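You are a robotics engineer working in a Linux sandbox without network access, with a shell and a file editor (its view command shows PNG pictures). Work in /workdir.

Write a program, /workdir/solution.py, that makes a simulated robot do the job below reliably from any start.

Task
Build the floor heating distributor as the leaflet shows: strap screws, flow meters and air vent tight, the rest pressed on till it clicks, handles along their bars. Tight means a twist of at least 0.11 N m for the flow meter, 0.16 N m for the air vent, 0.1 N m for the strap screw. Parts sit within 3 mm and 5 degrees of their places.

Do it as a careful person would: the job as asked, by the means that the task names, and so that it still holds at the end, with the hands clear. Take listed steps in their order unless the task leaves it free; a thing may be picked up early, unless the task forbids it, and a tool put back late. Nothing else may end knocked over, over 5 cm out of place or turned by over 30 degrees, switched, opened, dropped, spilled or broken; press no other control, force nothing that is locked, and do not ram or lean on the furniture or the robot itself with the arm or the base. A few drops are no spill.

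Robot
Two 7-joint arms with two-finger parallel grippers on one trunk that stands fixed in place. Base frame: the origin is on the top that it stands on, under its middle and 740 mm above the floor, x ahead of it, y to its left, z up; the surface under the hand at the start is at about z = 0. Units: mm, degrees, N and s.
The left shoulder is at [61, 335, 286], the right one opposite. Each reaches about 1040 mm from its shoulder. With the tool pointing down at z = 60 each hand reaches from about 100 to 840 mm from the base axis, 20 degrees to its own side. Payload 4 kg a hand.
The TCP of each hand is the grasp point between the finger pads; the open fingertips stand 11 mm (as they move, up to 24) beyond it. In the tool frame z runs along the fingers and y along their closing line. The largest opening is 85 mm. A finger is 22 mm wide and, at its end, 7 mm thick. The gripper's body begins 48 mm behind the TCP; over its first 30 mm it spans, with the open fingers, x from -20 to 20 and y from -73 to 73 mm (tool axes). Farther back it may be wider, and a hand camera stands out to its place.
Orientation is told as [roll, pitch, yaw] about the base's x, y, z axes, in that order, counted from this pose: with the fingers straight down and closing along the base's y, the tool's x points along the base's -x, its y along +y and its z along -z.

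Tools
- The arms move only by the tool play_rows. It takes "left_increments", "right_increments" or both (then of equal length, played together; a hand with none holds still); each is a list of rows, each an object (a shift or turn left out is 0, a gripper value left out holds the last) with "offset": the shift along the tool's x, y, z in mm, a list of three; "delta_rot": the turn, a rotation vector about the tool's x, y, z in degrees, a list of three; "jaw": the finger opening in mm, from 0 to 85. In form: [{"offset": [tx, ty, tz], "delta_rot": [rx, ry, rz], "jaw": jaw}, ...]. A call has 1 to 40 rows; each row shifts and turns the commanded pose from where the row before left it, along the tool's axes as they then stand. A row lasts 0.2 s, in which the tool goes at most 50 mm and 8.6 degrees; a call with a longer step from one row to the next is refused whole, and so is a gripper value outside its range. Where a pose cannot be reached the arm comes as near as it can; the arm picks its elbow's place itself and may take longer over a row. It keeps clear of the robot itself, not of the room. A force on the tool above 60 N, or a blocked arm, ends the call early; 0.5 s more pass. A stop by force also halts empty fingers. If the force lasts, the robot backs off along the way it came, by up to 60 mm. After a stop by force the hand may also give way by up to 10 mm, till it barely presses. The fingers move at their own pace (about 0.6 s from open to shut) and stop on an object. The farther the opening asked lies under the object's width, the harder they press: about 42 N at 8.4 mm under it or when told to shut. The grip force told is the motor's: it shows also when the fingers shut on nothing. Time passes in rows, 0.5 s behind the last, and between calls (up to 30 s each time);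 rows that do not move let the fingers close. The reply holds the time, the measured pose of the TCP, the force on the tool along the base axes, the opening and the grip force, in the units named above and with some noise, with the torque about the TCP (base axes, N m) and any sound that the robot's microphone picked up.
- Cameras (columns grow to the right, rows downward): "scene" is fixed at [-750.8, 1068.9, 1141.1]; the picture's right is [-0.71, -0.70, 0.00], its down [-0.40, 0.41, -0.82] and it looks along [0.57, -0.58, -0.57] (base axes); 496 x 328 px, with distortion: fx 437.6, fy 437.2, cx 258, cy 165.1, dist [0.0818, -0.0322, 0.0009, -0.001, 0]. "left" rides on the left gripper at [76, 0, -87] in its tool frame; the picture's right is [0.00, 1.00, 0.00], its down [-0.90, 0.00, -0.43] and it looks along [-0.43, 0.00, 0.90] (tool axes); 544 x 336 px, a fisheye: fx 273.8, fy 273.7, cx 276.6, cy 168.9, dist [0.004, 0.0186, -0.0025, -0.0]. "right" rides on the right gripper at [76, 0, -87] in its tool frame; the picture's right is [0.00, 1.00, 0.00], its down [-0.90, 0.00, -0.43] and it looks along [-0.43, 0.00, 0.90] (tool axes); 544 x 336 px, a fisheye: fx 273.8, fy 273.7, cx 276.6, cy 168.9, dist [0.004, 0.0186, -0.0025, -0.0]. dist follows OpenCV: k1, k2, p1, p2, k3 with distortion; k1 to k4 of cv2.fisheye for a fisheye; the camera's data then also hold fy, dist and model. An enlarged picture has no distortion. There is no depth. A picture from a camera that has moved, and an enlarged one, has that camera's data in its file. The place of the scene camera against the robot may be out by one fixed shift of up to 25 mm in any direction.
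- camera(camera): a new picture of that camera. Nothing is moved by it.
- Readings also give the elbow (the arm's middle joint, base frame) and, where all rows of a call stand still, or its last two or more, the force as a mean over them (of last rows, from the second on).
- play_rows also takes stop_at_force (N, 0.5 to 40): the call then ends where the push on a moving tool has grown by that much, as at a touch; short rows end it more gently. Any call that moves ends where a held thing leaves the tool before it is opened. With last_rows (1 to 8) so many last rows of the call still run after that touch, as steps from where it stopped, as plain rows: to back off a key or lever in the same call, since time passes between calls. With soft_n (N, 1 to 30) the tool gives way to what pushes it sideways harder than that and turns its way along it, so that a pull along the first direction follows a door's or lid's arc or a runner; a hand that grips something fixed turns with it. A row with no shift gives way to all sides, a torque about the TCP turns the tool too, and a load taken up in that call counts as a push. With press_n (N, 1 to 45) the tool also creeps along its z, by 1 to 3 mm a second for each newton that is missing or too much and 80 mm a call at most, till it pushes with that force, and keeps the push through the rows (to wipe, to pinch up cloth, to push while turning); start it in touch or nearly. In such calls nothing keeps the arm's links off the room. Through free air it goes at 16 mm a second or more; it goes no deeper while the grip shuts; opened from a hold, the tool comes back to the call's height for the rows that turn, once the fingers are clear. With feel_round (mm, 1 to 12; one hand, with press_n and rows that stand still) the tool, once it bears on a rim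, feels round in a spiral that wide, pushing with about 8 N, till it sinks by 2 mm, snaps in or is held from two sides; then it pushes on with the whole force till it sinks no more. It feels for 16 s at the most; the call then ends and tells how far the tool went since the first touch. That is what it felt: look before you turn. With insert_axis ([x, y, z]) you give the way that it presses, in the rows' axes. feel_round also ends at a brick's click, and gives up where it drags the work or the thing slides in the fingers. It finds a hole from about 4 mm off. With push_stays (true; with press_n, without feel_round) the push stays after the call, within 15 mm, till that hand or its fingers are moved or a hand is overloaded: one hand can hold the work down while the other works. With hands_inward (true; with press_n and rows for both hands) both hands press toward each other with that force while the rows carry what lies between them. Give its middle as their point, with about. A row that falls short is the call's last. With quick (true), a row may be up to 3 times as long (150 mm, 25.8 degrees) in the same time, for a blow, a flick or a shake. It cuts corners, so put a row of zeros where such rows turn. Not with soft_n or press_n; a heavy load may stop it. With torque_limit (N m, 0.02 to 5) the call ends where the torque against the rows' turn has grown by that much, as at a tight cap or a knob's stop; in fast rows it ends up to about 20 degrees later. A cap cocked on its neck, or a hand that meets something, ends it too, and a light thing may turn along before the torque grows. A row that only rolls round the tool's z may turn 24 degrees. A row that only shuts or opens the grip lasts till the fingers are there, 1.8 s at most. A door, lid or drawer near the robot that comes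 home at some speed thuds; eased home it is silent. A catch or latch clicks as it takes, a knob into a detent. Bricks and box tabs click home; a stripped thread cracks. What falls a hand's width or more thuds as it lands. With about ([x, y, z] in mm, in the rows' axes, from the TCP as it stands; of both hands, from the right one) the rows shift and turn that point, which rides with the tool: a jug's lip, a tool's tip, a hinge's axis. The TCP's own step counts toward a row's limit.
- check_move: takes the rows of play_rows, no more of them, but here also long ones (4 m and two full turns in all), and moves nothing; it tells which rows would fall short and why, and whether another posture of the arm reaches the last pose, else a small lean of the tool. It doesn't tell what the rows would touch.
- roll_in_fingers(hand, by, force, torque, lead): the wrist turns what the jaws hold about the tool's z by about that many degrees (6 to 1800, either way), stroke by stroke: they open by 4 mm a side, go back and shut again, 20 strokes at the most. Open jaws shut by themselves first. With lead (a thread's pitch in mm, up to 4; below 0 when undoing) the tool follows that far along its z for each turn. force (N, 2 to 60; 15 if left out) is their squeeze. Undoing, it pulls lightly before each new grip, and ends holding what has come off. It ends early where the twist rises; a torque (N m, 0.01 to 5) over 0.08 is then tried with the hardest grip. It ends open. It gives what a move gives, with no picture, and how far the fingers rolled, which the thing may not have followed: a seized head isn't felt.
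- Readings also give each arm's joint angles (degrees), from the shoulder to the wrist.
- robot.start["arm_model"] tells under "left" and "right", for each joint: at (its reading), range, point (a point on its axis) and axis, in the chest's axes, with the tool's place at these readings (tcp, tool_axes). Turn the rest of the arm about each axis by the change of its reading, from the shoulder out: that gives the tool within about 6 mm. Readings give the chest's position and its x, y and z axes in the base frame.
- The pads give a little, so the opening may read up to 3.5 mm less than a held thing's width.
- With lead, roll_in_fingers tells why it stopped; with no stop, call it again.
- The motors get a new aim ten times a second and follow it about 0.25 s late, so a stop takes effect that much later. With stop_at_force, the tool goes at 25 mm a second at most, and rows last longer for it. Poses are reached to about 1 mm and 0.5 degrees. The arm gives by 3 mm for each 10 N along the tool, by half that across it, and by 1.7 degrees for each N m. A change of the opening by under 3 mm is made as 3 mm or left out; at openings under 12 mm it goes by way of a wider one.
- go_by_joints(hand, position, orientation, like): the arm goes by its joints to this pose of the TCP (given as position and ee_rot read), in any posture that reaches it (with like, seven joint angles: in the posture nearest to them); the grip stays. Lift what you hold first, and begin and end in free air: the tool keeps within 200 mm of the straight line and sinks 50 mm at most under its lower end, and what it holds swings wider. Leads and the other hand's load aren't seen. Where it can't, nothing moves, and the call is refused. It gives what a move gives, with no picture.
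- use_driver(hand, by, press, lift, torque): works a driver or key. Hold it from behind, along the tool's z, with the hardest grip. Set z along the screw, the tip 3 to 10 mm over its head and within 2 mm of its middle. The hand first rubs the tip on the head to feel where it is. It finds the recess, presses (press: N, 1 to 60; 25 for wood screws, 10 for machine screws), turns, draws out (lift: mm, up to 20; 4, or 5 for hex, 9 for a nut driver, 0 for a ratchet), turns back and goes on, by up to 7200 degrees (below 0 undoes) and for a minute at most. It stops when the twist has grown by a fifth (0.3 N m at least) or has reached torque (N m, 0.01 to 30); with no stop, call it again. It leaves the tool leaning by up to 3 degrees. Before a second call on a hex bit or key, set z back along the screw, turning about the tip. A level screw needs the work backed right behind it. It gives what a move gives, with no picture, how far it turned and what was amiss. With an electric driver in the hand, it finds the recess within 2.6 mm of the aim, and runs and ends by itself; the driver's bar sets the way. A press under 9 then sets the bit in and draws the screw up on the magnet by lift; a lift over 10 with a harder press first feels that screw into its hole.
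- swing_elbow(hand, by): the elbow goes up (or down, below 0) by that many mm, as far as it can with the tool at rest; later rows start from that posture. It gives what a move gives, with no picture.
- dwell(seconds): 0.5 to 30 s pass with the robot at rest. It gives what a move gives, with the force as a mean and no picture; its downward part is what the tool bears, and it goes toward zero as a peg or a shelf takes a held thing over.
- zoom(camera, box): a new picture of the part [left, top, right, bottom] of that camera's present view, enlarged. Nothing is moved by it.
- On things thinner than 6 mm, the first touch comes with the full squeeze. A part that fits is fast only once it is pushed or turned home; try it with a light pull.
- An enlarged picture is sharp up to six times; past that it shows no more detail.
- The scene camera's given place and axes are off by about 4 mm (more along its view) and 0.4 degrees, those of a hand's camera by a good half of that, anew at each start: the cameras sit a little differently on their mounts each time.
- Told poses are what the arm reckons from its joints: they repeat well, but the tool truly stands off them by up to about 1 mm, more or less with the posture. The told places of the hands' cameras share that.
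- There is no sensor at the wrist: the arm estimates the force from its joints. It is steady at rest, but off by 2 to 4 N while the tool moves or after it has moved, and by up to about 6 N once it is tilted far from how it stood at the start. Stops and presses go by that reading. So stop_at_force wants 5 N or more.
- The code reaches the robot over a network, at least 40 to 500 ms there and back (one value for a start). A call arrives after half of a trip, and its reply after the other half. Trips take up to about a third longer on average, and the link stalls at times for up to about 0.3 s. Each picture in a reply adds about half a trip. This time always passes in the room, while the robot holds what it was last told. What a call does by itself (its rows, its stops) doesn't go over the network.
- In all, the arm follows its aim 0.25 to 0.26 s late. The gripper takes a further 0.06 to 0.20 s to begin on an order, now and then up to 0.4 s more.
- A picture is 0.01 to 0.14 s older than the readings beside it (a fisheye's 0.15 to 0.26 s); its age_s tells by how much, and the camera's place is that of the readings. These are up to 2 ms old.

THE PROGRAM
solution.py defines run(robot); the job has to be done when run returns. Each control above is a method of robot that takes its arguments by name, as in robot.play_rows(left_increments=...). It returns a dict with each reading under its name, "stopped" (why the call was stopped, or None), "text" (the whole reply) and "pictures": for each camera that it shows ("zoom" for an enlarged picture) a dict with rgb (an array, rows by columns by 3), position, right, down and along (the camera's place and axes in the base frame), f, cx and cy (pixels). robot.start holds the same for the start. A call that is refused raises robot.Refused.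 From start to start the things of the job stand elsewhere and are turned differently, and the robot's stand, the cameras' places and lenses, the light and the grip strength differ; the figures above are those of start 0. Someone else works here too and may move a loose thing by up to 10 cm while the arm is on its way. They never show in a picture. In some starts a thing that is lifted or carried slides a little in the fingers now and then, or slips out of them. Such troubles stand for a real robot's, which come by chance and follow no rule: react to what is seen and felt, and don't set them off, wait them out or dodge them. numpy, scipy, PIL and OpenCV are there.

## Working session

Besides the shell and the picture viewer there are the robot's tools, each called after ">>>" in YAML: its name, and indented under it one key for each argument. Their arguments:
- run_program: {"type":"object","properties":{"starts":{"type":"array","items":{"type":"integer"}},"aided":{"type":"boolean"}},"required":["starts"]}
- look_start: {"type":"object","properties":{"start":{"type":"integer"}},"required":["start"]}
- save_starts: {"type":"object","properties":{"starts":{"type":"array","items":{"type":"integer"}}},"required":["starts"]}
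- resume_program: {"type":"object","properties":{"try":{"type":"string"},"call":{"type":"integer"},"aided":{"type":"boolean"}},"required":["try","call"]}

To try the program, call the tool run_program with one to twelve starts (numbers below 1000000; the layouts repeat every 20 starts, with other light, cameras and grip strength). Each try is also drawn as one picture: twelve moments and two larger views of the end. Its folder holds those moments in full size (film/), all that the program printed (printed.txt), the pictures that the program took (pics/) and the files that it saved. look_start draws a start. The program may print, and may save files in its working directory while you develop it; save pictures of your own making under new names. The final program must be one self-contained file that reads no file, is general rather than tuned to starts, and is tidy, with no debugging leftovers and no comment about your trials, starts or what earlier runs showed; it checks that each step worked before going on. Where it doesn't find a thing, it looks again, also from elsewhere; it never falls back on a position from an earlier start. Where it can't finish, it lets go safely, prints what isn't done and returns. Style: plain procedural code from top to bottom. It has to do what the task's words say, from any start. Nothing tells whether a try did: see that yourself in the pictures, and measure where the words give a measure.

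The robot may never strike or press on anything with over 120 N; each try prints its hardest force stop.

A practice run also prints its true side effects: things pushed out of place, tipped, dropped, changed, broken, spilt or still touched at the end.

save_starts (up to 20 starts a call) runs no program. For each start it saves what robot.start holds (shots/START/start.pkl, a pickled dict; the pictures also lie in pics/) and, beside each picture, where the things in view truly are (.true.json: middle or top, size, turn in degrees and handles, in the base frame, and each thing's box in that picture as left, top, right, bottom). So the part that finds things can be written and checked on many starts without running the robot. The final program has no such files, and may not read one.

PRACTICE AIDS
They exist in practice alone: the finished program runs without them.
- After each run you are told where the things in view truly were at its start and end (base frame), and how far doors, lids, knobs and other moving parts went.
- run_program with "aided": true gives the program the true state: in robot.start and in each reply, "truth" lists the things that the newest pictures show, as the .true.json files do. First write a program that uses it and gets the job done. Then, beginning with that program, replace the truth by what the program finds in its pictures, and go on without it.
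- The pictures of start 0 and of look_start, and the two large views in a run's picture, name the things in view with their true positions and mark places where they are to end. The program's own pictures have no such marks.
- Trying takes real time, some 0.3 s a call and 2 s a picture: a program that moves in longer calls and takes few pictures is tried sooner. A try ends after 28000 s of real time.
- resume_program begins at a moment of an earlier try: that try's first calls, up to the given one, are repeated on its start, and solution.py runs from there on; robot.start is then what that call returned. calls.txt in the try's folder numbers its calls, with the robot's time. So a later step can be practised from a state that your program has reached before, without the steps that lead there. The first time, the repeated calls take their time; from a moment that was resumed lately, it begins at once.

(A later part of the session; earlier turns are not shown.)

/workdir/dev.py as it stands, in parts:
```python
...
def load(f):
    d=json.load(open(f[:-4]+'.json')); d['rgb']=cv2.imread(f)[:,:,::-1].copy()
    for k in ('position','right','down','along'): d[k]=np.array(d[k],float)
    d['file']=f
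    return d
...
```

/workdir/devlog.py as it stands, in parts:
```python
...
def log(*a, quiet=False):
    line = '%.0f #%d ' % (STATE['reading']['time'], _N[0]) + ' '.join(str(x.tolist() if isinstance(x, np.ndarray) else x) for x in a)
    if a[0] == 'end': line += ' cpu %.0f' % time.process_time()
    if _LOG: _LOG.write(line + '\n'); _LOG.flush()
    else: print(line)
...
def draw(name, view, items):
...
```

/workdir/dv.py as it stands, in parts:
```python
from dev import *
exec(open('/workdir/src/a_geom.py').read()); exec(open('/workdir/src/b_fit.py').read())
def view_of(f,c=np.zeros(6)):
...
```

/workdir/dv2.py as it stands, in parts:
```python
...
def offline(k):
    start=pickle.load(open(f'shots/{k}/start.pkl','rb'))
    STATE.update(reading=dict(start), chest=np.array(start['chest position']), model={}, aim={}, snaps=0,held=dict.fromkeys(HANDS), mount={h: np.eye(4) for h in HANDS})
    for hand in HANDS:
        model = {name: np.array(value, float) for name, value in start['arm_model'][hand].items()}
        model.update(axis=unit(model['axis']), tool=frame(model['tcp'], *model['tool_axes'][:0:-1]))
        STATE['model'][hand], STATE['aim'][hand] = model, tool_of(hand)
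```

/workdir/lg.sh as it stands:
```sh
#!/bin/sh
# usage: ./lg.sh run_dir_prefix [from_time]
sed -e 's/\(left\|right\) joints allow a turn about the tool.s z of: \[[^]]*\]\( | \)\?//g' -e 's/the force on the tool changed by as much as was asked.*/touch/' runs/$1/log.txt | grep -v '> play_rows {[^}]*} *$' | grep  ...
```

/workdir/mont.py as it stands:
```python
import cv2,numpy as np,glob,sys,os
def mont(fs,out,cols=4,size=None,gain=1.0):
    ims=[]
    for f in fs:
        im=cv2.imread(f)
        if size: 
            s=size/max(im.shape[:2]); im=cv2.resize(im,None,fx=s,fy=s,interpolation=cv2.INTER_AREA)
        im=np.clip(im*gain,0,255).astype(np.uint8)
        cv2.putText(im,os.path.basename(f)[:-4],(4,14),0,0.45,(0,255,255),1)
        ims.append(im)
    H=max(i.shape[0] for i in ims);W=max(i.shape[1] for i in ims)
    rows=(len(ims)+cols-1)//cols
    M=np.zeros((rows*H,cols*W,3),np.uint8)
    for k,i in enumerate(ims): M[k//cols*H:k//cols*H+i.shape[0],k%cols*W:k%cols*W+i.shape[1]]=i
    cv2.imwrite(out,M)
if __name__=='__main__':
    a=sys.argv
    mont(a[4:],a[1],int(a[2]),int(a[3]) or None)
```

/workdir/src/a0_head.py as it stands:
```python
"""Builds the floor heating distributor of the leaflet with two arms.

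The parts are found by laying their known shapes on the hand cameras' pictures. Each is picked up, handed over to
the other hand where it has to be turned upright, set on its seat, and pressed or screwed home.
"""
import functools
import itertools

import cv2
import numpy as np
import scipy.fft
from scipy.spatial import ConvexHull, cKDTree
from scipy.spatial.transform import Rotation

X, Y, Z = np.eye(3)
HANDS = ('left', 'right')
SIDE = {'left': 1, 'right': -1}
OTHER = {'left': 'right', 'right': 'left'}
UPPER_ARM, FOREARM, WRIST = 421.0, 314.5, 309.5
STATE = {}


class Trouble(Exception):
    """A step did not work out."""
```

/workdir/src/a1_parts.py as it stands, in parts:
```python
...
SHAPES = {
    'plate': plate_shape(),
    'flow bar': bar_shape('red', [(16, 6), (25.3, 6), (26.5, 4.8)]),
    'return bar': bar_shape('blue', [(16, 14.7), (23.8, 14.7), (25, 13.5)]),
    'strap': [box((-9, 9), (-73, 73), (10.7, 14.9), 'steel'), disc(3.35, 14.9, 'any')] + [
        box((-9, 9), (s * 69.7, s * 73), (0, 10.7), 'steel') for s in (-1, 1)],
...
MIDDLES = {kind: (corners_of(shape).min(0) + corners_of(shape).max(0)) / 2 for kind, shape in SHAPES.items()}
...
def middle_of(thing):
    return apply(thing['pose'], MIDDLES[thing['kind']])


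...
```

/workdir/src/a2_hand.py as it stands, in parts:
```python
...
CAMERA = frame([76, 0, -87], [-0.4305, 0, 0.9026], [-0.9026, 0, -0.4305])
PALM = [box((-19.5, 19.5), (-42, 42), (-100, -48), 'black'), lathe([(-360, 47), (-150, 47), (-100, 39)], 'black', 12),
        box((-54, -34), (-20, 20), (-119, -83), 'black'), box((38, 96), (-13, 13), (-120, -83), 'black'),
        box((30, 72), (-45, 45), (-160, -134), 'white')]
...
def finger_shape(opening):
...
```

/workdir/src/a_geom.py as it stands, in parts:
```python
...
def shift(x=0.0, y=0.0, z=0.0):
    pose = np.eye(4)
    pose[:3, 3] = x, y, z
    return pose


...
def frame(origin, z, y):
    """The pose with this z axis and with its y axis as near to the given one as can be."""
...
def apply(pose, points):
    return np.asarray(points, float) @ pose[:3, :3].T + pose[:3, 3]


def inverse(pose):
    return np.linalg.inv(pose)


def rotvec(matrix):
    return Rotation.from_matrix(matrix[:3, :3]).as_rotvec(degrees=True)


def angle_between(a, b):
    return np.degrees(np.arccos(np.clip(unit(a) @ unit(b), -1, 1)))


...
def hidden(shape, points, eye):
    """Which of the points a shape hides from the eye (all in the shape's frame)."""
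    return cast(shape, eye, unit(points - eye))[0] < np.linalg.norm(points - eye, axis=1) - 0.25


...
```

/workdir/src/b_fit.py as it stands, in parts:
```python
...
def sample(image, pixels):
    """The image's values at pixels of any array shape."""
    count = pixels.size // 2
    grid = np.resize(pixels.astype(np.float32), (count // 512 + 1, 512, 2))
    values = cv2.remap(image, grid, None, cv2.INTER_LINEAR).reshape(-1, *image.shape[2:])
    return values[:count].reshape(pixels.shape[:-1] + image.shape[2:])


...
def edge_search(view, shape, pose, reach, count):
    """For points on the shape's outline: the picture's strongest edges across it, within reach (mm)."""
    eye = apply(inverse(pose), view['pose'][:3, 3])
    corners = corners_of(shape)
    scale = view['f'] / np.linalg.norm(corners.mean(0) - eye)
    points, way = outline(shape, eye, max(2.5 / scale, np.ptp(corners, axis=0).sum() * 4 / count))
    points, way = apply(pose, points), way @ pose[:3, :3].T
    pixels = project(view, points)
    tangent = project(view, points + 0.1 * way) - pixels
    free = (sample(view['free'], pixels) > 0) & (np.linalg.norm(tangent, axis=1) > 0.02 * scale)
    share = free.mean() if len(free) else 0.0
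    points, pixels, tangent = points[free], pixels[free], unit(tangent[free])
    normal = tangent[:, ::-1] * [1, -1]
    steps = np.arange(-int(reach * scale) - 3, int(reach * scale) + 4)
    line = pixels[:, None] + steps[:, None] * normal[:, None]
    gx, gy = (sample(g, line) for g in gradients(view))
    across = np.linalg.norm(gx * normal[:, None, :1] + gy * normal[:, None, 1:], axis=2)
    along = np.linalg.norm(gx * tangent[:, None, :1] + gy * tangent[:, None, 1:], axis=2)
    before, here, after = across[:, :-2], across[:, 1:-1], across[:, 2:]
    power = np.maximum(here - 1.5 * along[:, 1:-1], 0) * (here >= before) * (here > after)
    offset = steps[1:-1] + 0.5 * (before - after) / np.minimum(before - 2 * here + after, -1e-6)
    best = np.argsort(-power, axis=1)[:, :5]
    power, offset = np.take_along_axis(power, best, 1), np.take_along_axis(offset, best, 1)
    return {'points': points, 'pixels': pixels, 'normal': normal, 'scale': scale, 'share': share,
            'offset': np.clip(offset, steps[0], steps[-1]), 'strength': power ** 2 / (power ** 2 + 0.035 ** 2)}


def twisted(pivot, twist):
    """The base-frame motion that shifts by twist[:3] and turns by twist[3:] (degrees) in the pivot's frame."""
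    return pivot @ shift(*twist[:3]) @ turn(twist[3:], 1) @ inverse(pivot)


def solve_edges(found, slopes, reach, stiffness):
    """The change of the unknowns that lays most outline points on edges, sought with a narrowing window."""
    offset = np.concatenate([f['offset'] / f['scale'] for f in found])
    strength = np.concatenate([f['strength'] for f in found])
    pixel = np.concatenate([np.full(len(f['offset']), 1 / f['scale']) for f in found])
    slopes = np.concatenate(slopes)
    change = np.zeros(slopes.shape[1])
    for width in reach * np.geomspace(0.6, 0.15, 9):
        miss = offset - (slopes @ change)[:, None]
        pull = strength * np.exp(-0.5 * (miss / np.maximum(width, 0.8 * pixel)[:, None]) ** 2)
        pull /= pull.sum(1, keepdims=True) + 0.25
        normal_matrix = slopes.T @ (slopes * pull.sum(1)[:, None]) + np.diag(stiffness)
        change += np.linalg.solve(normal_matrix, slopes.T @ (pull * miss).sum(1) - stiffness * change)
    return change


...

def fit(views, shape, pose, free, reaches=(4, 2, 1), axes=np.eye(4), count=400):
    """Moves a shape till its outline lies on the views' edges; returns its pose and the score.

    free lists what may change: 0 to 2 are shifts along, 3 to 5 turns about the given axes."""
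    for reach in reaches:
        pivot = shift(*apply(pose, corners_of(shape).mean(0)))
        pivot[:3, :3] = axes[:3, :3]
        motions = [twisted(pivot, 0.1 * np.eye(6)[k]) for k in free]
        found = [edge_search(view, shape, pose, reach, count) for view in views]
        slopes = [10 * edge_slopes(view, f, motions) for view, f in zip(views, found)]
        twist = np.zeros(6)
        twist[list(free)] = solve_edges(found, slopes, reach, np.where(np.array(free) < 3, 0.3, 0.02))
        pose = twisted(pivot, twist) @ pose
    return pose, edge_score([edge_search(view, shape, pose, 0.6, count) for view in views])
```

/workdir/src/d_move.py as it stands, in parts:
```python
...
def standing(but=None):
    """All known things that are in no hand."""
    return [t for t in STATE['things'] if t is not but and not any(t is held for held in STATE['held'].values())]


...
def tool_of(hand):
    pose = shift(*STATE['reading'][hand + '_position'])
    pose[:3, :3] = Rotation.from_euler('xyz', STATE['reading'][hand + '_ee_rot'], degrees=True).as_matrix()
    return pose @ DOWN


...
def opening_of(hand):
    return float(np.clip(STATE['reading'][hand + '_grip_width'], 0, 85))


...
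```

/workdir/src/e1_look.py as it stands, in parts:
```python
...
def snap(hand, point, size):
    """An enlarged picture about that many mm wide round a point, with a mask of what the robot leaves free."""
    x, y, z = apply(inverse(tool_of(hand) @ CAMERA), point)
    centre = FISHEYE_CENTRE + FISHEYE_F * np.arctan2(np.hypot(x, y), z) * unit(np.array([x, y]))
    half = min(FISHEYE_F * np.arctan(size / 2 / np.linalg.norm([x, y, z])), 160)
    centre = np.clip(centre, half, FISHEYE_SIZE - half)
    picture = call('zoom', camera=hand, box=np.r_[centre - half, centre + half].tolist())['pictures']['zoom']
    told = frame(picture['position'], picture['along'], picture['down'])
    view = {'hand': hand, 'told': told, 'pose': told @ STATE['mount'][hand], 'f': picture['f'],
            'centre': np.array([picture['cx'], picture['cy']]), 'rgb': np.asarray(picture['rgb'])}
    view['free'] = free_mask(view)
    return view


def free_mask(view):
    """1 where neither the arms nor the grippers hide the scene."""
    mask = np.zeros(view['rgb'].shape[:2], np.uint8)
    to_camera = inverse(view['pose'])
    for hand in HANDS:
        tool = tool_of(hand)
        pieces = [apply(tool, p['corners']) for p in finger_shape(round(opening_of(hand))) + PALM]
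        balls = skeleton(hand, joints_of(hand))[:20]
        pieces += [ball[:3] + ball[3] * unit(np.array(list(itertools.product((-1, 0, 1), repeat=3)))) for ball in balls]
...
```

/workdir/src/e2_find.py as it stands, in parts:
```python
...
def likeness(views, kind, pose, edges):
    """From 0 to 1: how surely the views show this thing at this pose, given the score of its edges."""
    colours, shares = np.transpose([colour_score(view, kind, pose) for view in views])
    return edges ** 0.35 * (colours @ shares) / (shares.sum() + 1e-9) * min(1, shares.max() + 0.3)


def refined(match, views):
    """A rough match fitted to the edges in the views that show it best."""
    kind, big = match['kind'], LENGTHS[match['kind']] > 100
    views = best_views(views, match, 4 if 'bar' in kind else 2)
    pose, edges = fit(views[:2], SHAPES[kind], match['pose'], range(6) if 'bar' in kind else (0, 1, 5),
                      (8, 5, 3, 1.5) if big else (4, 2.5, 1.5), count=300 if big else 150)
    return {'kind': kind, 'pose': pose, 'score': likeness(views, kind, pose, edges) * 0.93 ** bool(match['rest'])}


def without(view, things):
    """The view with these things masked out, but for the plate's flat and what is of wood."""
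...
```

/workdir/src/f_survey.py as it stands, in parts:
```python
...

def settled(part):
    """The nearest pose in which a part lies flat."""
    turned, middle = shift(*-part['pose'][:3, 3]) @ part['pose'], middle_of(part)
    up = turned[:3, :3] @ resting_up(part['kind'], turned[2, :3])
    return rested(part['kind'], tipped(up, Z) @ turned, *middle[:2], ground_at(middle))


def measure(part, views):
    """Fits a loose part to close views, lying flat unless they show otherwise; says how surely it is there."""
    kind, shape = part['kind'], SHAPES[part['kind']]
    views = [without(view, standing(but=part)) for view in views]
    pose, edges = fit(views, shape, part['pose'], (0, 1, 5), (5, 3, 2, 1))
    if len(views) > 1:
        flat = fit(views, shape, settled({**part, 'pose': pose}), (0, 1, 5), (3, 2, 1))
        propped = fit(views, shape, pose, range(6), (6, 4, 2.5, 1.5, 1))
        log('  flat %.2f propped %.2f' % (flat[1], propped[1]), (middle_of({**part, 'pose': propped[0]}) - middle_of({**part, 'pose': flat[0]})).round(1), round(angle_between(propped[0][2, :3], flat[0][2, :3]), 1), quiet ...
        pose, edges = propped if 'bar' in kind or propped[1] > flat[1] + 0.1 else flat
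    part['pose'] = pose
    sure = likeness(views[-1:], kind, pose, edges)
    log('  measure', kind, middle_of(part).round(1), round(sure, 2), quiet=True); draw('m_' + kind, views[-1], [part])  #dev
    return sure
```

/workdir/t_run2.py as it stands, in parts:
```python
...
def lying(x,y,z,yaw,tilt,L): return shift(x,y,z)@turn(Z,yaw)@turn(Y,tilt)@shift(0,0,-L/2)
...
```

View /workdir/tmp/a.png

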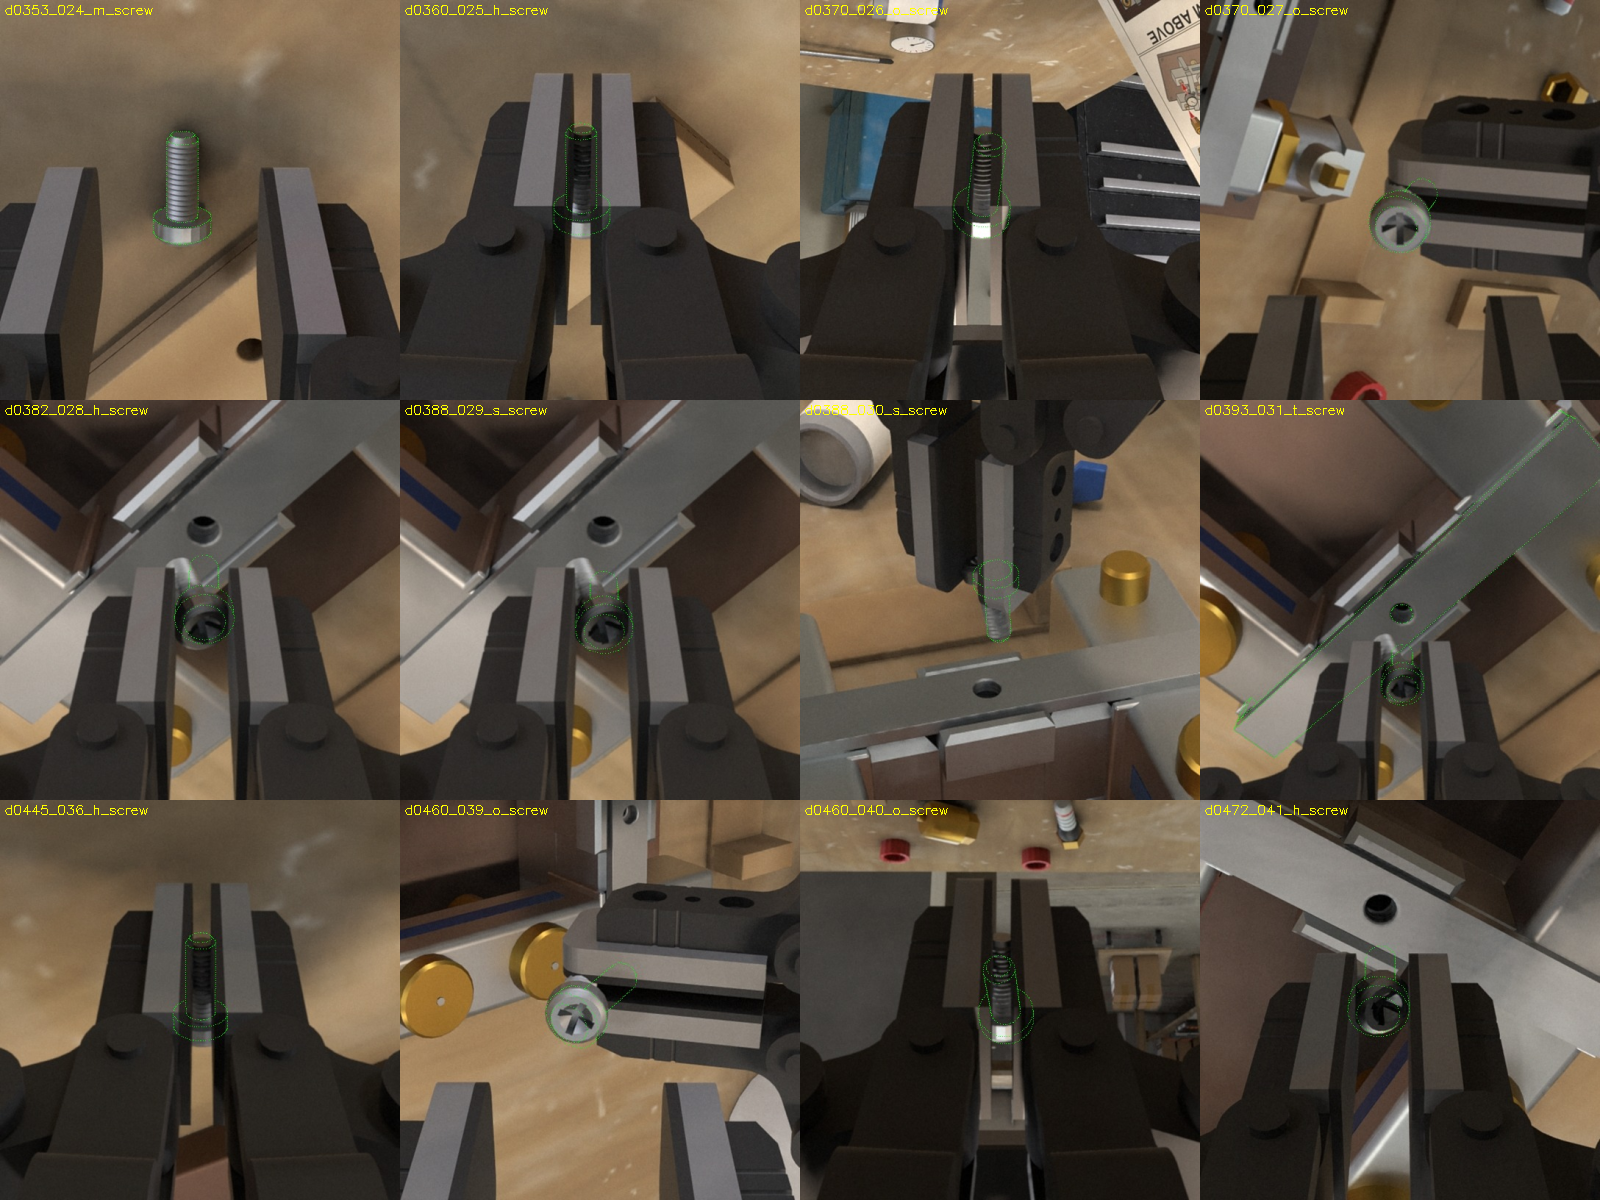

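```bash
cd /workdir; W=170 ./lg.sh 034_start3 | grep -v 'flat\|> play'; W=170 ./lg.sh 034_start5 | grep -v 'flat\|> play\|measure'
```

```text
89 #47 cal right 8 [-0.38, 0.42, -2.99] [0.23, -0.01, 0.14] 0.65 [319.9, 62.0, 0.0]
201 #125 cal left 8 [-3.81, 3.53, -0.14] [-0.01, 0.16, -0.09] 0.59 [319.0, 60.6, 0.0]
273 #184 survey plate[319,61,40]0.62 leaflet[604,61,133]0.00 driver[307,-459,14]0.73 returnbar[346,-172,42]0.66 flowbar[322,285,40]0.66 strap[608,376,7]0.95 strap[578,-27
290 #189   measure flow bar [321.9, 284.9, 39.5] 0.75
290 #189 pick flow bar left [322.0, 285.0, 40.0] cost 0.6 tilt 1 True
295 #193   measure flow bar [322.5, 284.7, 42.9] 0.54
301 #196   grip left 34.0 of 34
305 #200   hold flow bar moved 6.8 edges 0.41 w 34.0 [-1.6, 0.2, 0.5] [-0.0, -3.1, 0.0]
317 #205 slid flow bar [0.7, -0.0, -1.3] [0.0, 0.4, 0.0] 0.65 2
335 #212   hold flow bar moved 5.2 edges 0.39 w 34.0 [-1.1, 0.2, 0.4] [0.0, -2.4, -0.0]
345 #217 slid flow bar [-2.2, 0.0, 1.2] [-0.0, -0.3, 0.0] 0.54 2
354 #222   host plate [-0.1, -0.3] 0.58
359 #224   down flow bar [-0.1, 0.5, 0.5]
372 #233   top flow bar -0.7 force 45 snapped False
372 #233 done flow bar
386 #241   measure return bar [346.5, -173.4, 42.3] 0.7
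386 #241 pick return bar right [346.0, -173.0, 42.0] cost 0.1 tilt 1 True
390 #245   measure return bar [346.5, -173.9, 43.6] 0.62
397 #248   grip right 34.0 of 34
400 #251   hold return bar moved 0.8 edges 0.64 w 34.0 [-0.3, -0.3, -0.0] [0.0, 0.3, -0.0]
411 #257   hold return bar moved 1.3 edges 0.69 w 34.0 [-0.2, 0.3, -0.1] [0.0, 0.6, 0.0]
411 #259   host plate [1.0, 1.2] 0.59
416 #261   down return bar [0.0, 0.3, 1.4]
430 #271   top return bar 0.6 force 45 snapped False
430 #271 done return bar
485 #296   measure strap [578.1, -275.9, 7.5] 0.95
485 #296 pick strap right [578.0, -276.0, 7.0] cost 0.0 tilt 0 True
489 #300   measure strap [576.8, -275.8, 7.5] 0.91
494 #303   grip right 18.1 of 18
497 #307   hold strap moved 1.6 edges 0.86 w 18.1 [0.7, -0.7, -0.0] [-0.0, 0.8, 0.0]
503 #311   hold strap moved 1.5 edges 0.60 w 18.1 [0.1, -1.0, -0.1] [-0.0, 1.1, 0.0]
503 #312   host plate [-0.1, 0.4] 0.84
506 #314   down strap [0.0, -0.6, 10.2]
517 #316 felt strap [0.7, -1.6, 0.5]
529 #325   top strap 0.2 force 45 snapped False
529 #325 done strap
541 #332   measure strap [607.4, 376.1, 7.5] 0.95
541 #332 pick strap left [607.0, 376.0, 7.0] cost 0.3 tilt 0 True
549 #337   measure strap [607.0, 375.8, 8.2] 0.93
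554 #340   grip left 0.0 of 18
555 #341 trouble the fingers shut to 0 mm on the strap
564 #347   measure strap [602.3, 382.1, 8.2] 0.1
564 #347 trouble the strap is not where it was
575 #354 found strap [588.0, 366.0, 7.0] [0.0, 0.0, 1.0] 0.92
584 #359   measure strap [587.5, 366.0, 7.5] 0.95
584 #359 pick strap left [588.0, 366.0, 7.0] cost 0.3 tilt 0 True
591 #364   measure strap [587.7, 366.1, 7.5] 0.92
596 #367   grip left 18.1 of 18
599 #371   hold strap moved 0.5 edges 0.88 w 18.1 [-0.4, -0.1, 0.0] [-0.0, -0.2, -0.0]
608 #376   hold strap moved 1.5 edges 0.63 w 18.1 [-1.0, -0.5, -0.0] [0.0, 0.6, -0.0]
608 #377   host plate [-0.9, -1.4] 0.65
611 #379   down strap [0.4, -0.2, 11.0]
619 #381 felt strap [-0.7, 0.4, -0.5]
631 #390   top strap -0.4 force 45 snapped False
631 #390 done strap
638 #395   measure screw [531.5, 418.6, 4.6] 0.59
638 #395 pick screw left [531.0, 419.0, 5.0] cost 0.3 tilt 0 True
643 #399   measure screw [531.5, 418.2, 4.6] 0.56
648 #402   grip left 4.8 of 5
651 #406   hold screw moved 2.6 edges 0.33 w 4.8 [0.0, -1.3, -0.4] [-0.0, -14.1, -0.0]
660 #411 slid screw [-1.2, 0.0, 3.5] [0.0, 5.6, -0.0] 0.42 2
669 #414 aside screw [152.0, 64.0, 30.0]
700 #428   measure screw [160.5, 61.6, 4.6] 0.55
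700 #428 pick screw right [160.0, 62.0, 5.0] cost 0.4 tilt 0 True
707 #433   measure screw [160.3, 61.2, 4.6] 0.37
707 #433 trouble the screw has moved
717 #439   measure screw [160.4, 61.4, 4.6] 0.54
717 #439 pick screw right [160.0, 61.0, 5.0] cost 0.5 tilt 0 True
726 #444   measure screw [160.4, 61.2, 4.6] 0.43
731 #447   grip right 4.8 of 5
735 #451   hold screw moved 0.8 edges 0.61 w 4.8 [0.5, -0.4, 0.0] [-0.0, 1.5, 0.0]
760 #461   meet screw [-0.8, 0.5, -1.5] 4.0 0.64
765 #464   grip left 10.4 of 10.5
784 #473   hold screw moved 1.9 edges 0.49 w 10.4 [-1.0, -0.4, 0.1] [-0.0, -4.7, 0.0]
796 #478 slid screw [0.7, -0.0, -1.9] [0.0, 1.2, -0.0] 0.46 2
808 #481 trouble there is no free spot for the screw
826 #483 end cpu 48
92 #48 cal right 8 [-0.65, 0.58, -4.68] [-0.28, -0.09, 0.05] 0.63 [319.5, -140.0, -0.0]
220 #140 cal left 8 [-0.67, -1.26, -1.37] [-0.06, -0.16, -0.08] 0.65 [319.3, -140.1, -0.0]
280 #187 survey plate[319,-140,40]0.57 leaflet[603,-76,133]0.00 driver[276,-668,14]0.73 flowbar[343,97,33]0.65 returnbar[345,-375,41]0.63 strap[572,236,7]0.95 strap[473,-
298 #192 pick return bar right [345.0, -376.0, 41.0] cost 0.1 tilt 0 True
310 #199   grip right 34.0 of 34
312 #202   hold return bar moved 0.6 edges 0.53 w 34.0 [0.2, 0.5, 0.0] [0.0, -0.1, 0.0]
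326 #209   hold return bar moved 1.0 edges 0.60 w 34.0 [0.5, 0.1, -0.0] [-0.0, 0.3, -0.0]
326 #211   host plate [0.7, -0.6] 0.68
332 #213   down return bar [-0.6, 0.5, 1.0]
344 #222   top return bar -0.1 force 45 snapped False
344 #222 done return bar
362 #231 pick flow bar left [343.0, 97.0, 33.0] cost 0.1 tilt 5 True
374 #238   grip left 34.0 of 34
377 #242   hold flow bar moved 9.4 edges 0.23 w 33.6 [1.8, 0.2, -0.7] [0.0, 4.0, -0.0]
391 #248 slid flow bar [4.3, -0.0, -9.2] [0.0, -0.0, 0.0] 0.28 2
412 #257   hold flow bar moved 6.3 edges 0.33 w 33.6 [2.9, -1.4, -0.3] [-0.0, 1.7, -0.0]
423 #262 slid flow bar [-1.3, -0.0, -2.5] [-0.0, 3.7, -0.0] 0.56 2
434 #267   host plate [-0.3, 0.5] 0.61
439 #269   down flow bar [0.3, 0.6, -1.0]
454 #279   top flow bar -0.5 force 45 snapped False
454 #279 done flow bar
483 #294 pick strap right [473.0, -178.0, 7.0] cost 0.1 tilt 0 True
494 #301   grip right 18.0 of 18
498 #305   hold strap moved 2.5 edges 0.68 w 18.0 [-0.3, 0.1, -0.1] [-0.0, 2.4, -0.0]
505 #309   hold strap moved 1.9 edges 0.54 w 18.0 [-0.3, 0.1, -0.1] [-0.0, 1.7, -0.0]
505 #310   host plate [0.3, 0.2] 0.75
508 #312   down strap [-0.3, -0.1, 11.0]
513 #314 felt strap [-1.3, -2.7, 2.9]
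526 #323   top strap 1.9 force 45 snapped False
526 #323 done strap
537 #330 pick strap left [573.0, 236.0, 7.0] cost 0.1 tilt 0 True
546 #337   grip left 18.0 of 18
550 #341   hold strap moved 1.2 edges 0.80 w 18.0 [0.0, 0.1, -0.1] [-0.0, 1.3, -0.0]
558 #345   hold strap moved 1.7 edges 0.64 w 18.0 [-0.3, -0.1, -0.1] [-0.0, 1.4, 0.0]
558 #346   host plate [-0.7, 0.1] 0.67
562 #348   down strap [0.3, -0.7, 0.2]
574 #357   top strap -0.5 force 45 snapped False
574 #357 done strap
582 #362 pick screw left [391.0, 179.0, 5.0] cost 0.3 tilt 0 True
593 #369   grip left 4.8 of 5
597 #373   hold screw moved 0.8 edges 0.56 w 4.8 [-0.5, 0.4, 0.0] [-0.0, -1.2, -0.0]
620 #383   meet screw [0.1, -0.8, -1.1] 0.3 0.59
625 #386   grip right 10.4 of 10.5
647 #395   hold screw moved 0.7 edges 0.52 w 10.4 [0.1, 0.6, 0.0] [-0.0, -1.5, 0.0]
647 #396   host strap [0.0, 1.0] 0.05
650 #398   down screw [0.4, 0.2, 12.1]
655 #400 felt screw [1.1, -2.0, 5.7]
667 #407 slid screw [-0.5, 0.0, -0.3] [-0.0, -5.9, -0.0] 0.48 2
677 #410 trouble the screw did not go onto its seat
677 #410 aside screw [171.0, 40.0, 31.0]
699 #422 trouble the screw is not where it was
717 #430 pick screw left [346.0, 381.0, 5.0] cost 0.8 tilt 0 True
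734 #439   grip left 4.4 of 5
738 #443   hold screw moved 2.4 edges 0.38 w 4.4 [-0.5, 0.1, -0.4] [-0.0, -14.5, -0.0]
750 #448 slid screw [0.2, 0.0, -1.0] [0.0, 2.4, -0.0] 0.5 2
773 #458   meet screw [-1.5, 6.9, 0.3] 14.4 0.57
779 #461   grip right 11.2 of 10.5
795 #469   hold screw moved 4.5 edges 0.33 w 11.2 [1.7, -0.3, -0.4] [-0.0, 18.2, -0.0]
806 #474 slid screw [-2.4, 0.0, -1.2] [0.0, -26.8, -0.0] 0.4 2
817 #477 aside screw [179.0, 70.0, 31.0]
851 #491 trouble the screw is not where it was
874 #501 found screw [140.0, 18.0, 5.0] [-1.0, 0.0, 0.2] 0.61
891 #508 pick screw left [140.0, 18.0, 5.0] cost 1.8 tilt 0 True
908 #516   grip left 4.8 of 5
911 #520   hold screw moved 1.0 edges 0.65 w 4.4 [-0.4, 0.2, 0.1] [-0.0, -4.3, -0.0]
931 #529   meet screw [-0.5, -3.9, 0.5] 8.0 0.63
936 #532   grip right 10.8 of 10.5
957 #541   hold screw moved 3.3 edges 0.36 w 10.8 [1.2, -0.3, -0.3] [0.0, 13.0, -0.0]
968 #546 slid screw [-0.9, -0.0, 1.1] [0.0, -5.1, 0.0] 0.5 2
979 #550   host strap [-0.0, -0.8] 0.95
982 #552   down screw [0.1, -0.0, 9.5]
986 #554 felt screw [0.3, -0.5, 4.3]
998 #561 slid screw [0.1, 0.0, -0.2] [-0.0, -1.2, 0.0] 0.51 2
1009 #564 trouble the screw did not go onto its seat
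1016 #568   hold screw moved 2.0 edges 0.51 w 10.8 [0.9, -0.9, -0.1] [0.0, 5.7, 0.0]
1027 #573 slid screw [0.1, -0.0, -3.0] [-0.0, -18.6, 0.0] 0.56 2
1038 #576 trouble there is no free spot for the screw
1053 #578 end cpu 47
```

```bash
cd /workdir; R=runs/034_start5; python mont.py tmp/a.png 4 400 $R/d023[0-9]* $R/d0242* $R/d0248* $R/d0305* $R/d0309* $R/d0310* $R/d0396* $R/d0407* $R/d0550*
```

```text
(no output)
```

View /workdir/tmp/a.png

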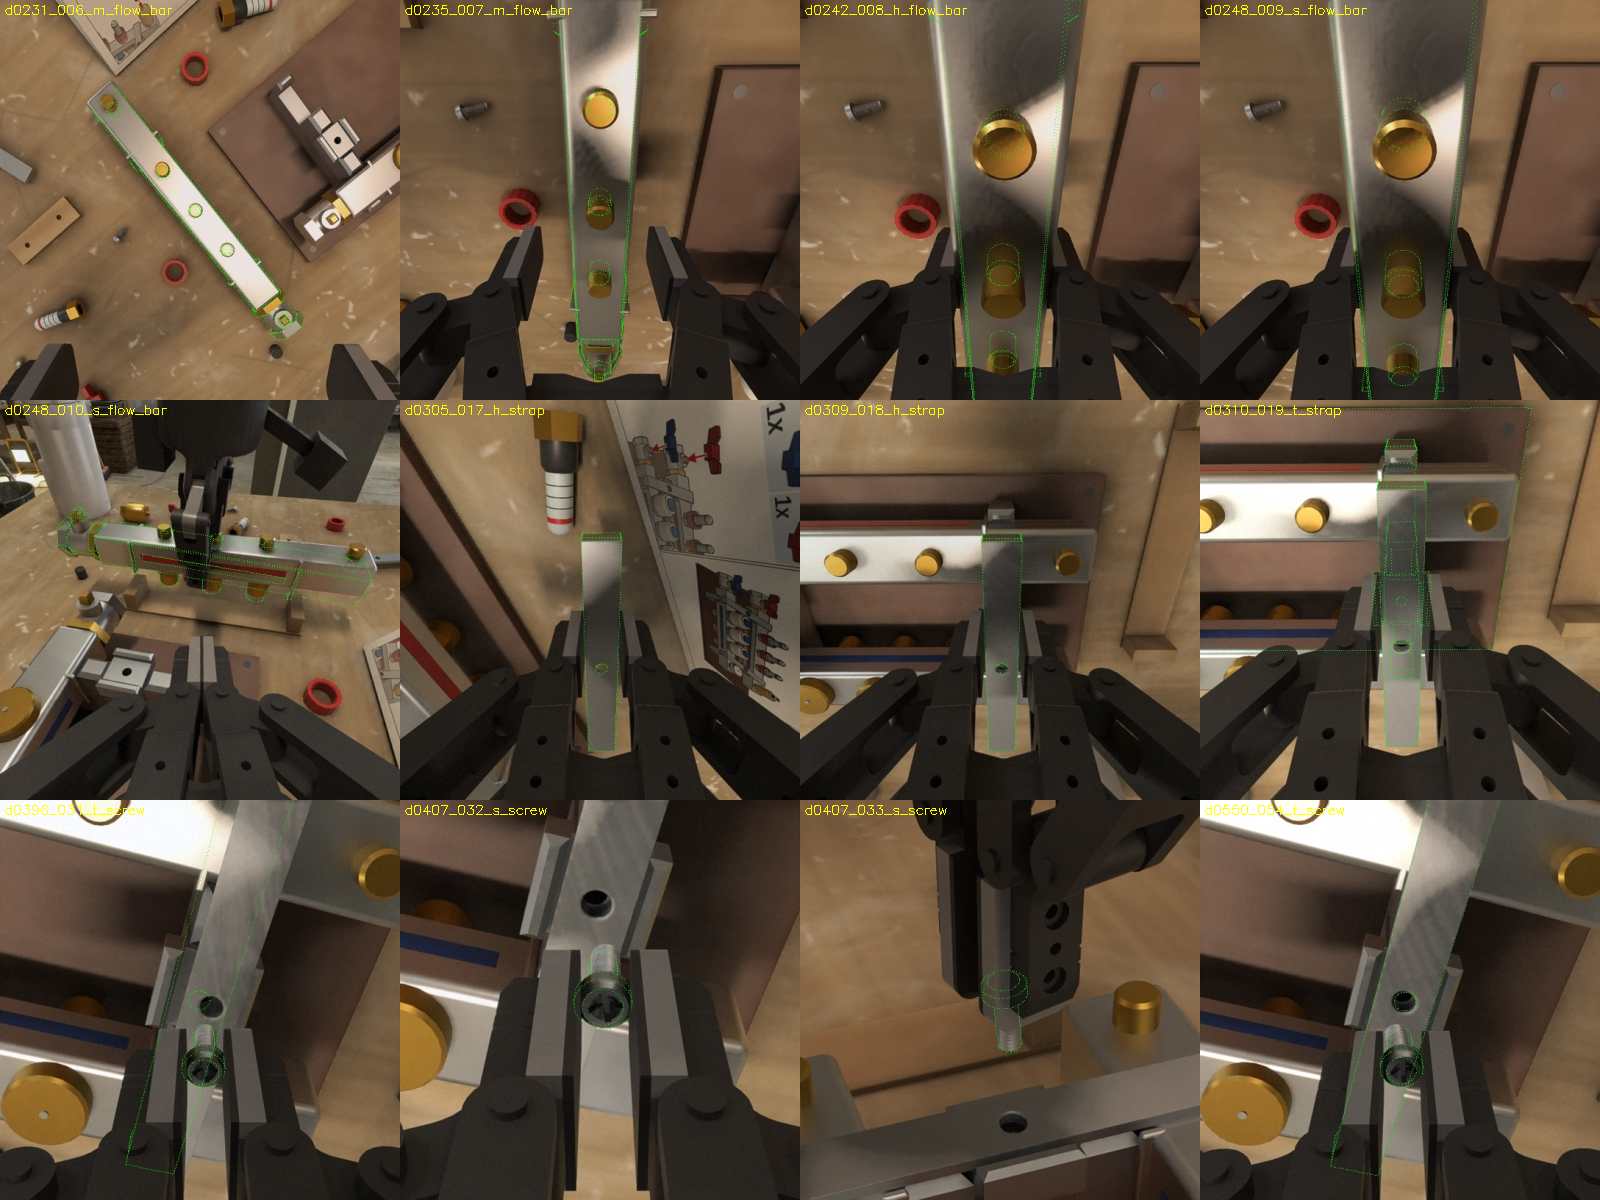

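```bash
cd /workdir; python - <<'E'
import json,glob
t=json.load(open(glob.glob('shots/0/pics/*scene*.true.json')[0]))
print(t.keys())
for x in t['things'][:16:5]: print(x)
for k in (0,1,2,4,6,7,8,13):
    t=json.load(open(glob.glob(f'shots/{k}/pics/*scene*.true.json')[0]))
    print(k,[(x['name'][:4],x['centre'],x['yaw'],x['tilt']) for x in t['things'] if 'bar' in x['name']])
E
ls runs/034_start0 | grep -v jpg; ls runs/034_start0/pics | tail -3
```

```text
dict_keys(['time_s', 'things'])
{'name': 'flow bar', 'centre': [175.0, 99.0, 36.0], 'size': [310.0, 40.0, 72.0], 'yaw': -61.0, 'tilt': 0, 'foot_top_z': [0.0, 72.0], 'box': [248, 172, 272, 229]}
{'name': 'flow meter', 'centre': [315.0, 339.0, 10.0], 'size': [25.0, 25.0, 61.0], 'yaw': 84.0, 'tilt': 96, 'foot_top_z': [-5.0, 26.0], 'box': [180, 210, 197, 222]}
{'name': 'valve actuator', 'centre': [433.0, -357.0, 20.0], 'size': [40.0, 40.0, 52.0], 'yaw': 13.0, 'tilt': 90, 'foot_top_z': [0.0, 40.0], 'box': [280, 132, 292, 141]}
{'name': 'strap screw', 'centre': [210.0, 392.0, 4.0], 'size': [11.0, 11.0, 20.0], 'yaw': 113.0, 'tilt': 79, 'foot_top_z': [-3.0, 12.0]}
0 [('flow', [175.0, 99.0, 36.0], -61.0, 0), ('retu', [346.0, -275.0, 42.0], 0.0, 0)]
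1 [('flow', [346.0, 395.0, 42.0], 0.0, 0), ('retu', [312.0, -6.0, 31.0], 177.0, 90)]
2 [('flow', [381.0, 390.0, 20.0], 160.0, 90), ('retu', [346.0, -175.0, 42.0], 0.0, 0)]
4 [('flow', [348.0, 344.0, 26.0], -2.0, 65), ('retu', [346.0, -75.0, 42.0], 0.0, 0)]
6 [('flow', [211.0, 453.0, 36.0], 1.0, 0), ('retu', [346.0, -75.0, 42.0], 0.0, 0)]
7 [('flow', [346.0, 95.0, 42.0], 0.0, 0), ('retu', [459.0, -413.0, 36.0], -170.0, 0)]
8 [('flow', [203.0, -60.0, 36.0], -100.0, 0), ('retu', [346.0, -375.0, 42.0], 0.0, 0)]
13 [('flow', [346.0, 195.0, 42.0], 0.0, 0), ('retu', [380.0, -329.0, 36.0], 173.0, 0)]
cal_left.pkl
cal_right.pkl
calls.txt
film
film.png
log.txt
pics
printed.txt
small.pkl
solution.py
wide.pkl
533_zoom.png
538_zoom.json
538_zoom.png
```

```bash
cd /workdir; cat > tmp/fing0.py <<'E'
exec(open('/workdir/dv2.py').read())
for k in (0,3,5,7):
    offline(k); s=STATE['reading']
    for h in HANDS:
        p=s['pictures'][h]; told=frame(p['position'],p['along'],p['down']); d=inverse(tool_of(h)@CAMERA)@told
        print(k,h,d[:3,3].round(2),rotvec(d).round(2),p['f'],p['cx'],p['cy'])
E
python tmp/fing0.py; grep -n zoom runs/034_start0/calls.txt | sed -n '50,62p' | cut -c1-150; ls runs/034_start0/pics | sed -n '100,130p' | tr '\n' ' '
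```

```text
0 left [ 0.05  0.25 -0.77] [-0.01 -0.   -0.04] 273.8 276.6 168.9
0 right [ 0.4  -0.36 -0.17] [-0.01 -0.03 -0.04] 273.8 276.6 168.9
3 left [ 0.35  0.34 -0.72] [ 0.11 -0.02  0.03] 273.8 276.6 168.9
3 right [ 0.42 -0.03 -0.05] [ 0.06 -0.01  0.02] 273.8 276.6 168.9
5 left [-0.15  0.9  -0.38] [0.21 0.04 0.09] 273.8 276.6 168.9
5 right [-0.4   0.63  0.08] [0.17 0.01 0.09] 273.8 276.6 168.9
7 left [-0.4   1.07 -0.38] [-0.08  0.05  0.02] 273.8 276.6 168.9
7 right [-0.27  0.82  0.25] [-0.08 -0.02  0.02] 273.8 276.6 168.9
161:161 262.6 s zoom
162:162 262.9 s zoom
166:166 269.7 s zoom
171:171 281.7 s zoom
174:174 286.4 s zoom
175:175 286.7 s zoom
178:178 290.1 s zoom
179:179 290.4 s zoom
182:182 294.0 s zoom
188:188 317.7 s zoom
192:192 323.8 s zoom
199:199 335.1 s zoom
203:203 342.1 s zoom
184_zoom.png 188_zoom.json 188_zoom.png 189_zoom.json 189_zoom.png 192_zoom.json 192_zoom.png 193_zoom.json 193_zoom.png 197_zoom.json 197_zoom.png 203_zoom.json 203_zoom.png 206_zoom.json 206_zoom.png 207_zoom.json 207_zoom.png 211_zoom.json 211_zoom.png 212_zoom.json 212_zoom.png 215_zoom.json 215_zoom.png 222_zoom.json 222_zoom.png 226_zoom.json 226_zoom.png 234_zoom.json 234_zoom.png 238_zoom.json 238_zoom.png 
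```

```bash
cd /workdir; python - <<'E'
import re
def sub(f,a,b,n=1):
    s=open(f).read(); assert s.count(a)>=1,(f,a); assert n!=1 or s.count(a)==1,(f,a,s.count(a)); open(f,'w').write(s.replace(a,b))
f='src/b_fit.py'
sub(f,"""    free = (sample(view['free'], pixels) > 0) & (np.linalg.norm(tangent, axis=1) > 0.02 * scale)
    share = free.mean() if len(free) else 0.0
""","""    free = (sample(view['free'], pixels) > 0) & (np.linalg.norm(tangent, axis=1) > 0.02 * scale)
    for screen, place in view.get('screens', ()):
        free &= ~hidden(screen, apply(inverse(place), points), apply(inverse(place), view['pose'][:3, 3]))
""")
sub(f,"'scale': scale, 'share': share,","'scale': scale,")
sub(f,'''def solve_edges(found, slopes, reach, stiffness):
    """The change of the unknowns that lays most outline points on edges, sought with a narrowing window."""''',
'''def solve_edges(found, slopes, reach, stiffness, strain=0.0):
    """The change of the unknowns that lays most outline points on edges, sought with a narrowing window.

    Springs of the given stiffness, stretched by strain already, hold the unknowns back."""''')
sub(f,"slopes.T @ (pull * miss).sum(1) - stiffness * change)","slopes.T @ (pull * miss).sum(1) - stiffness * (strain + change))")
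sub(f,"def fit(views, shape, pose, free, reaches=(4, 2, 1), axes=np.eye(4), count=400):","def fit(views, shape, pose, free, reaches=(4, 2, 1), axes=np.eye(4), count=400, spread=(4, 14)):")
sub(f,'''3 to 5 turns about the given axes."""
''','''3 to 5 turns about the given axes. spread tells
    how far the pose is likely to be off, in mm and in degrees."""
    stiffness, strain = np.where(np.array(free) < 3, *spread) ** -2.0, 0.0
''')
sub(f,"""solve_edges(found, slopes, reach, np.where(np.array(free) < 3, 0.3, 0.02))
        pose = twisted(pivot, twist) @ pose
""","""solve_edges(found, slopes, reach, stiffness, strain)
        pose, strain = twisted(pivot, twist) @ pose, strain + twist[list(free)]
""")
f='src/e1_look.py'
sub(f,"""    view['free'] = free_mask(view)
    return view
""","""    view['free'] = free_mask(view)
    view['grippers'] = [(round(opening_of(each)), tool_of(each)) for each in HANDS]
    view['openings'] = [opening_of(each) for each in HANDS]; view['truth'] = STATE['reading'].get('truth')  #dev
    return view


def between_fingers(view):
    \"\"\"The view for a thing that is held: the grippers hide only what is behind them.\"\"\"
    screens = [([{**p, 'planes': p['planes'] - [0, 0, 0, 0.8]} for p in finger_shape(opening) + PALM], tool)
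               for opening, tool in view['grippers']]
    return {**view, 'free': np.pad(np.ones(np.subtract(view['free'].shape, 8), np.uint8), 4), 'screens': screens}
""")
f='src/f_survey.py'
s=open(f).read(); i=s.index('def measure(')
s=s[:i]+'''def measure(part, views):
    """Fits a loose part to close views, lying flat unless they show otherwise; says how surely it is there."""
    kind, shape = part['kind'], SHAPES[part['kind']]
    keep_case('m', views, part)  #dev
    views = [without(view, standing(but=part)) for view in views]
    pose, edges = fit(views, shape, part['pose'], (0, 1, 5), (5, 3, 2, 1))
    if len(views) > 1:
        pose, edges = lying(views, kind, pose)
    part['pose'] = pose
    sure = likeness(views[-1:], kind, pose, edges)
    log('  measure', kind, middle_of(part).round(1), round(sure, 2), round(edges, 2), off_truth(part)); draw('m_' + kind, views[-1], [part])  #dev
    return sure
'''
i=s.index('def settled('); j=s.index('def measure(')
settled=s[i:j]; s=s[:i]+s[j:]
open(f,'w').write(s)
f='src/e2_find.py'
sub(f,'def refined(match, views):',settled+'''def lying(views, kind, pose):
    """The best fit near a pose: flat on the ground or on a cradle, unless a propped pose fits clearly better."""
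    shape, flat = SHAPES[kind], settled({'kind': kind, 'pose': pose})
    best = max((fit(views, shape, shift(z=rise) @ flat, (0, 1, 5), (5, 3, 2, 1)) for rise in (0, 5.8)[:1 + ('bar' in kind)]),
               key=lambda fitted: fitted[1])
    propped = max((fit(views, shape, guess, range(6), (6, 4, 2.5, 1.5, 1)) for guess in (pose, best[0])),
                  key=lambda fitted: fitted[1])
    log('  flat %.2f propped %.2f' % (best[1], propped[1]), (apply(propped[0] - best[0], MIDDLES[kind])).round(1), round(angle_between(propped[0][2, :3], best[0][2, :3]), 1))  #dev
    return propped if propped[1] > best[1] + 0.08 else best


def refined(match, views):''')
sub(f,"""    return {'kind': kind, 'pose': pose, 'score': likeness(views, kind, pose, edges) * 0.93""","""    if 'bar' in kind and edges > 0.3:
        pose, edges = lying(views[:2], kind, pose)
    return {'kind': kind, 'pose': pose, 'score': likeness(views, kind, pose, edges) * 0.93""")
E
grep -n "remeasure_hold\|check_hold" src/*.py
```

```text
src/h_handle.py:106:        check_hold(hand)
src/h_handle.py:114:def check_hold(hand):
src/h_handle.py:127:        remeasure_hold(hand, view)
src/h_handle.py:130:def remeasure_hold(hand, view):
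src/i_fit.py:59:    check_hold(hand)
src/i_fit.py:74:            remeasure_hold(hand, snap(hand, apply(held_pose(hand), MIDDLES[kind]), frame_size(part)))
```

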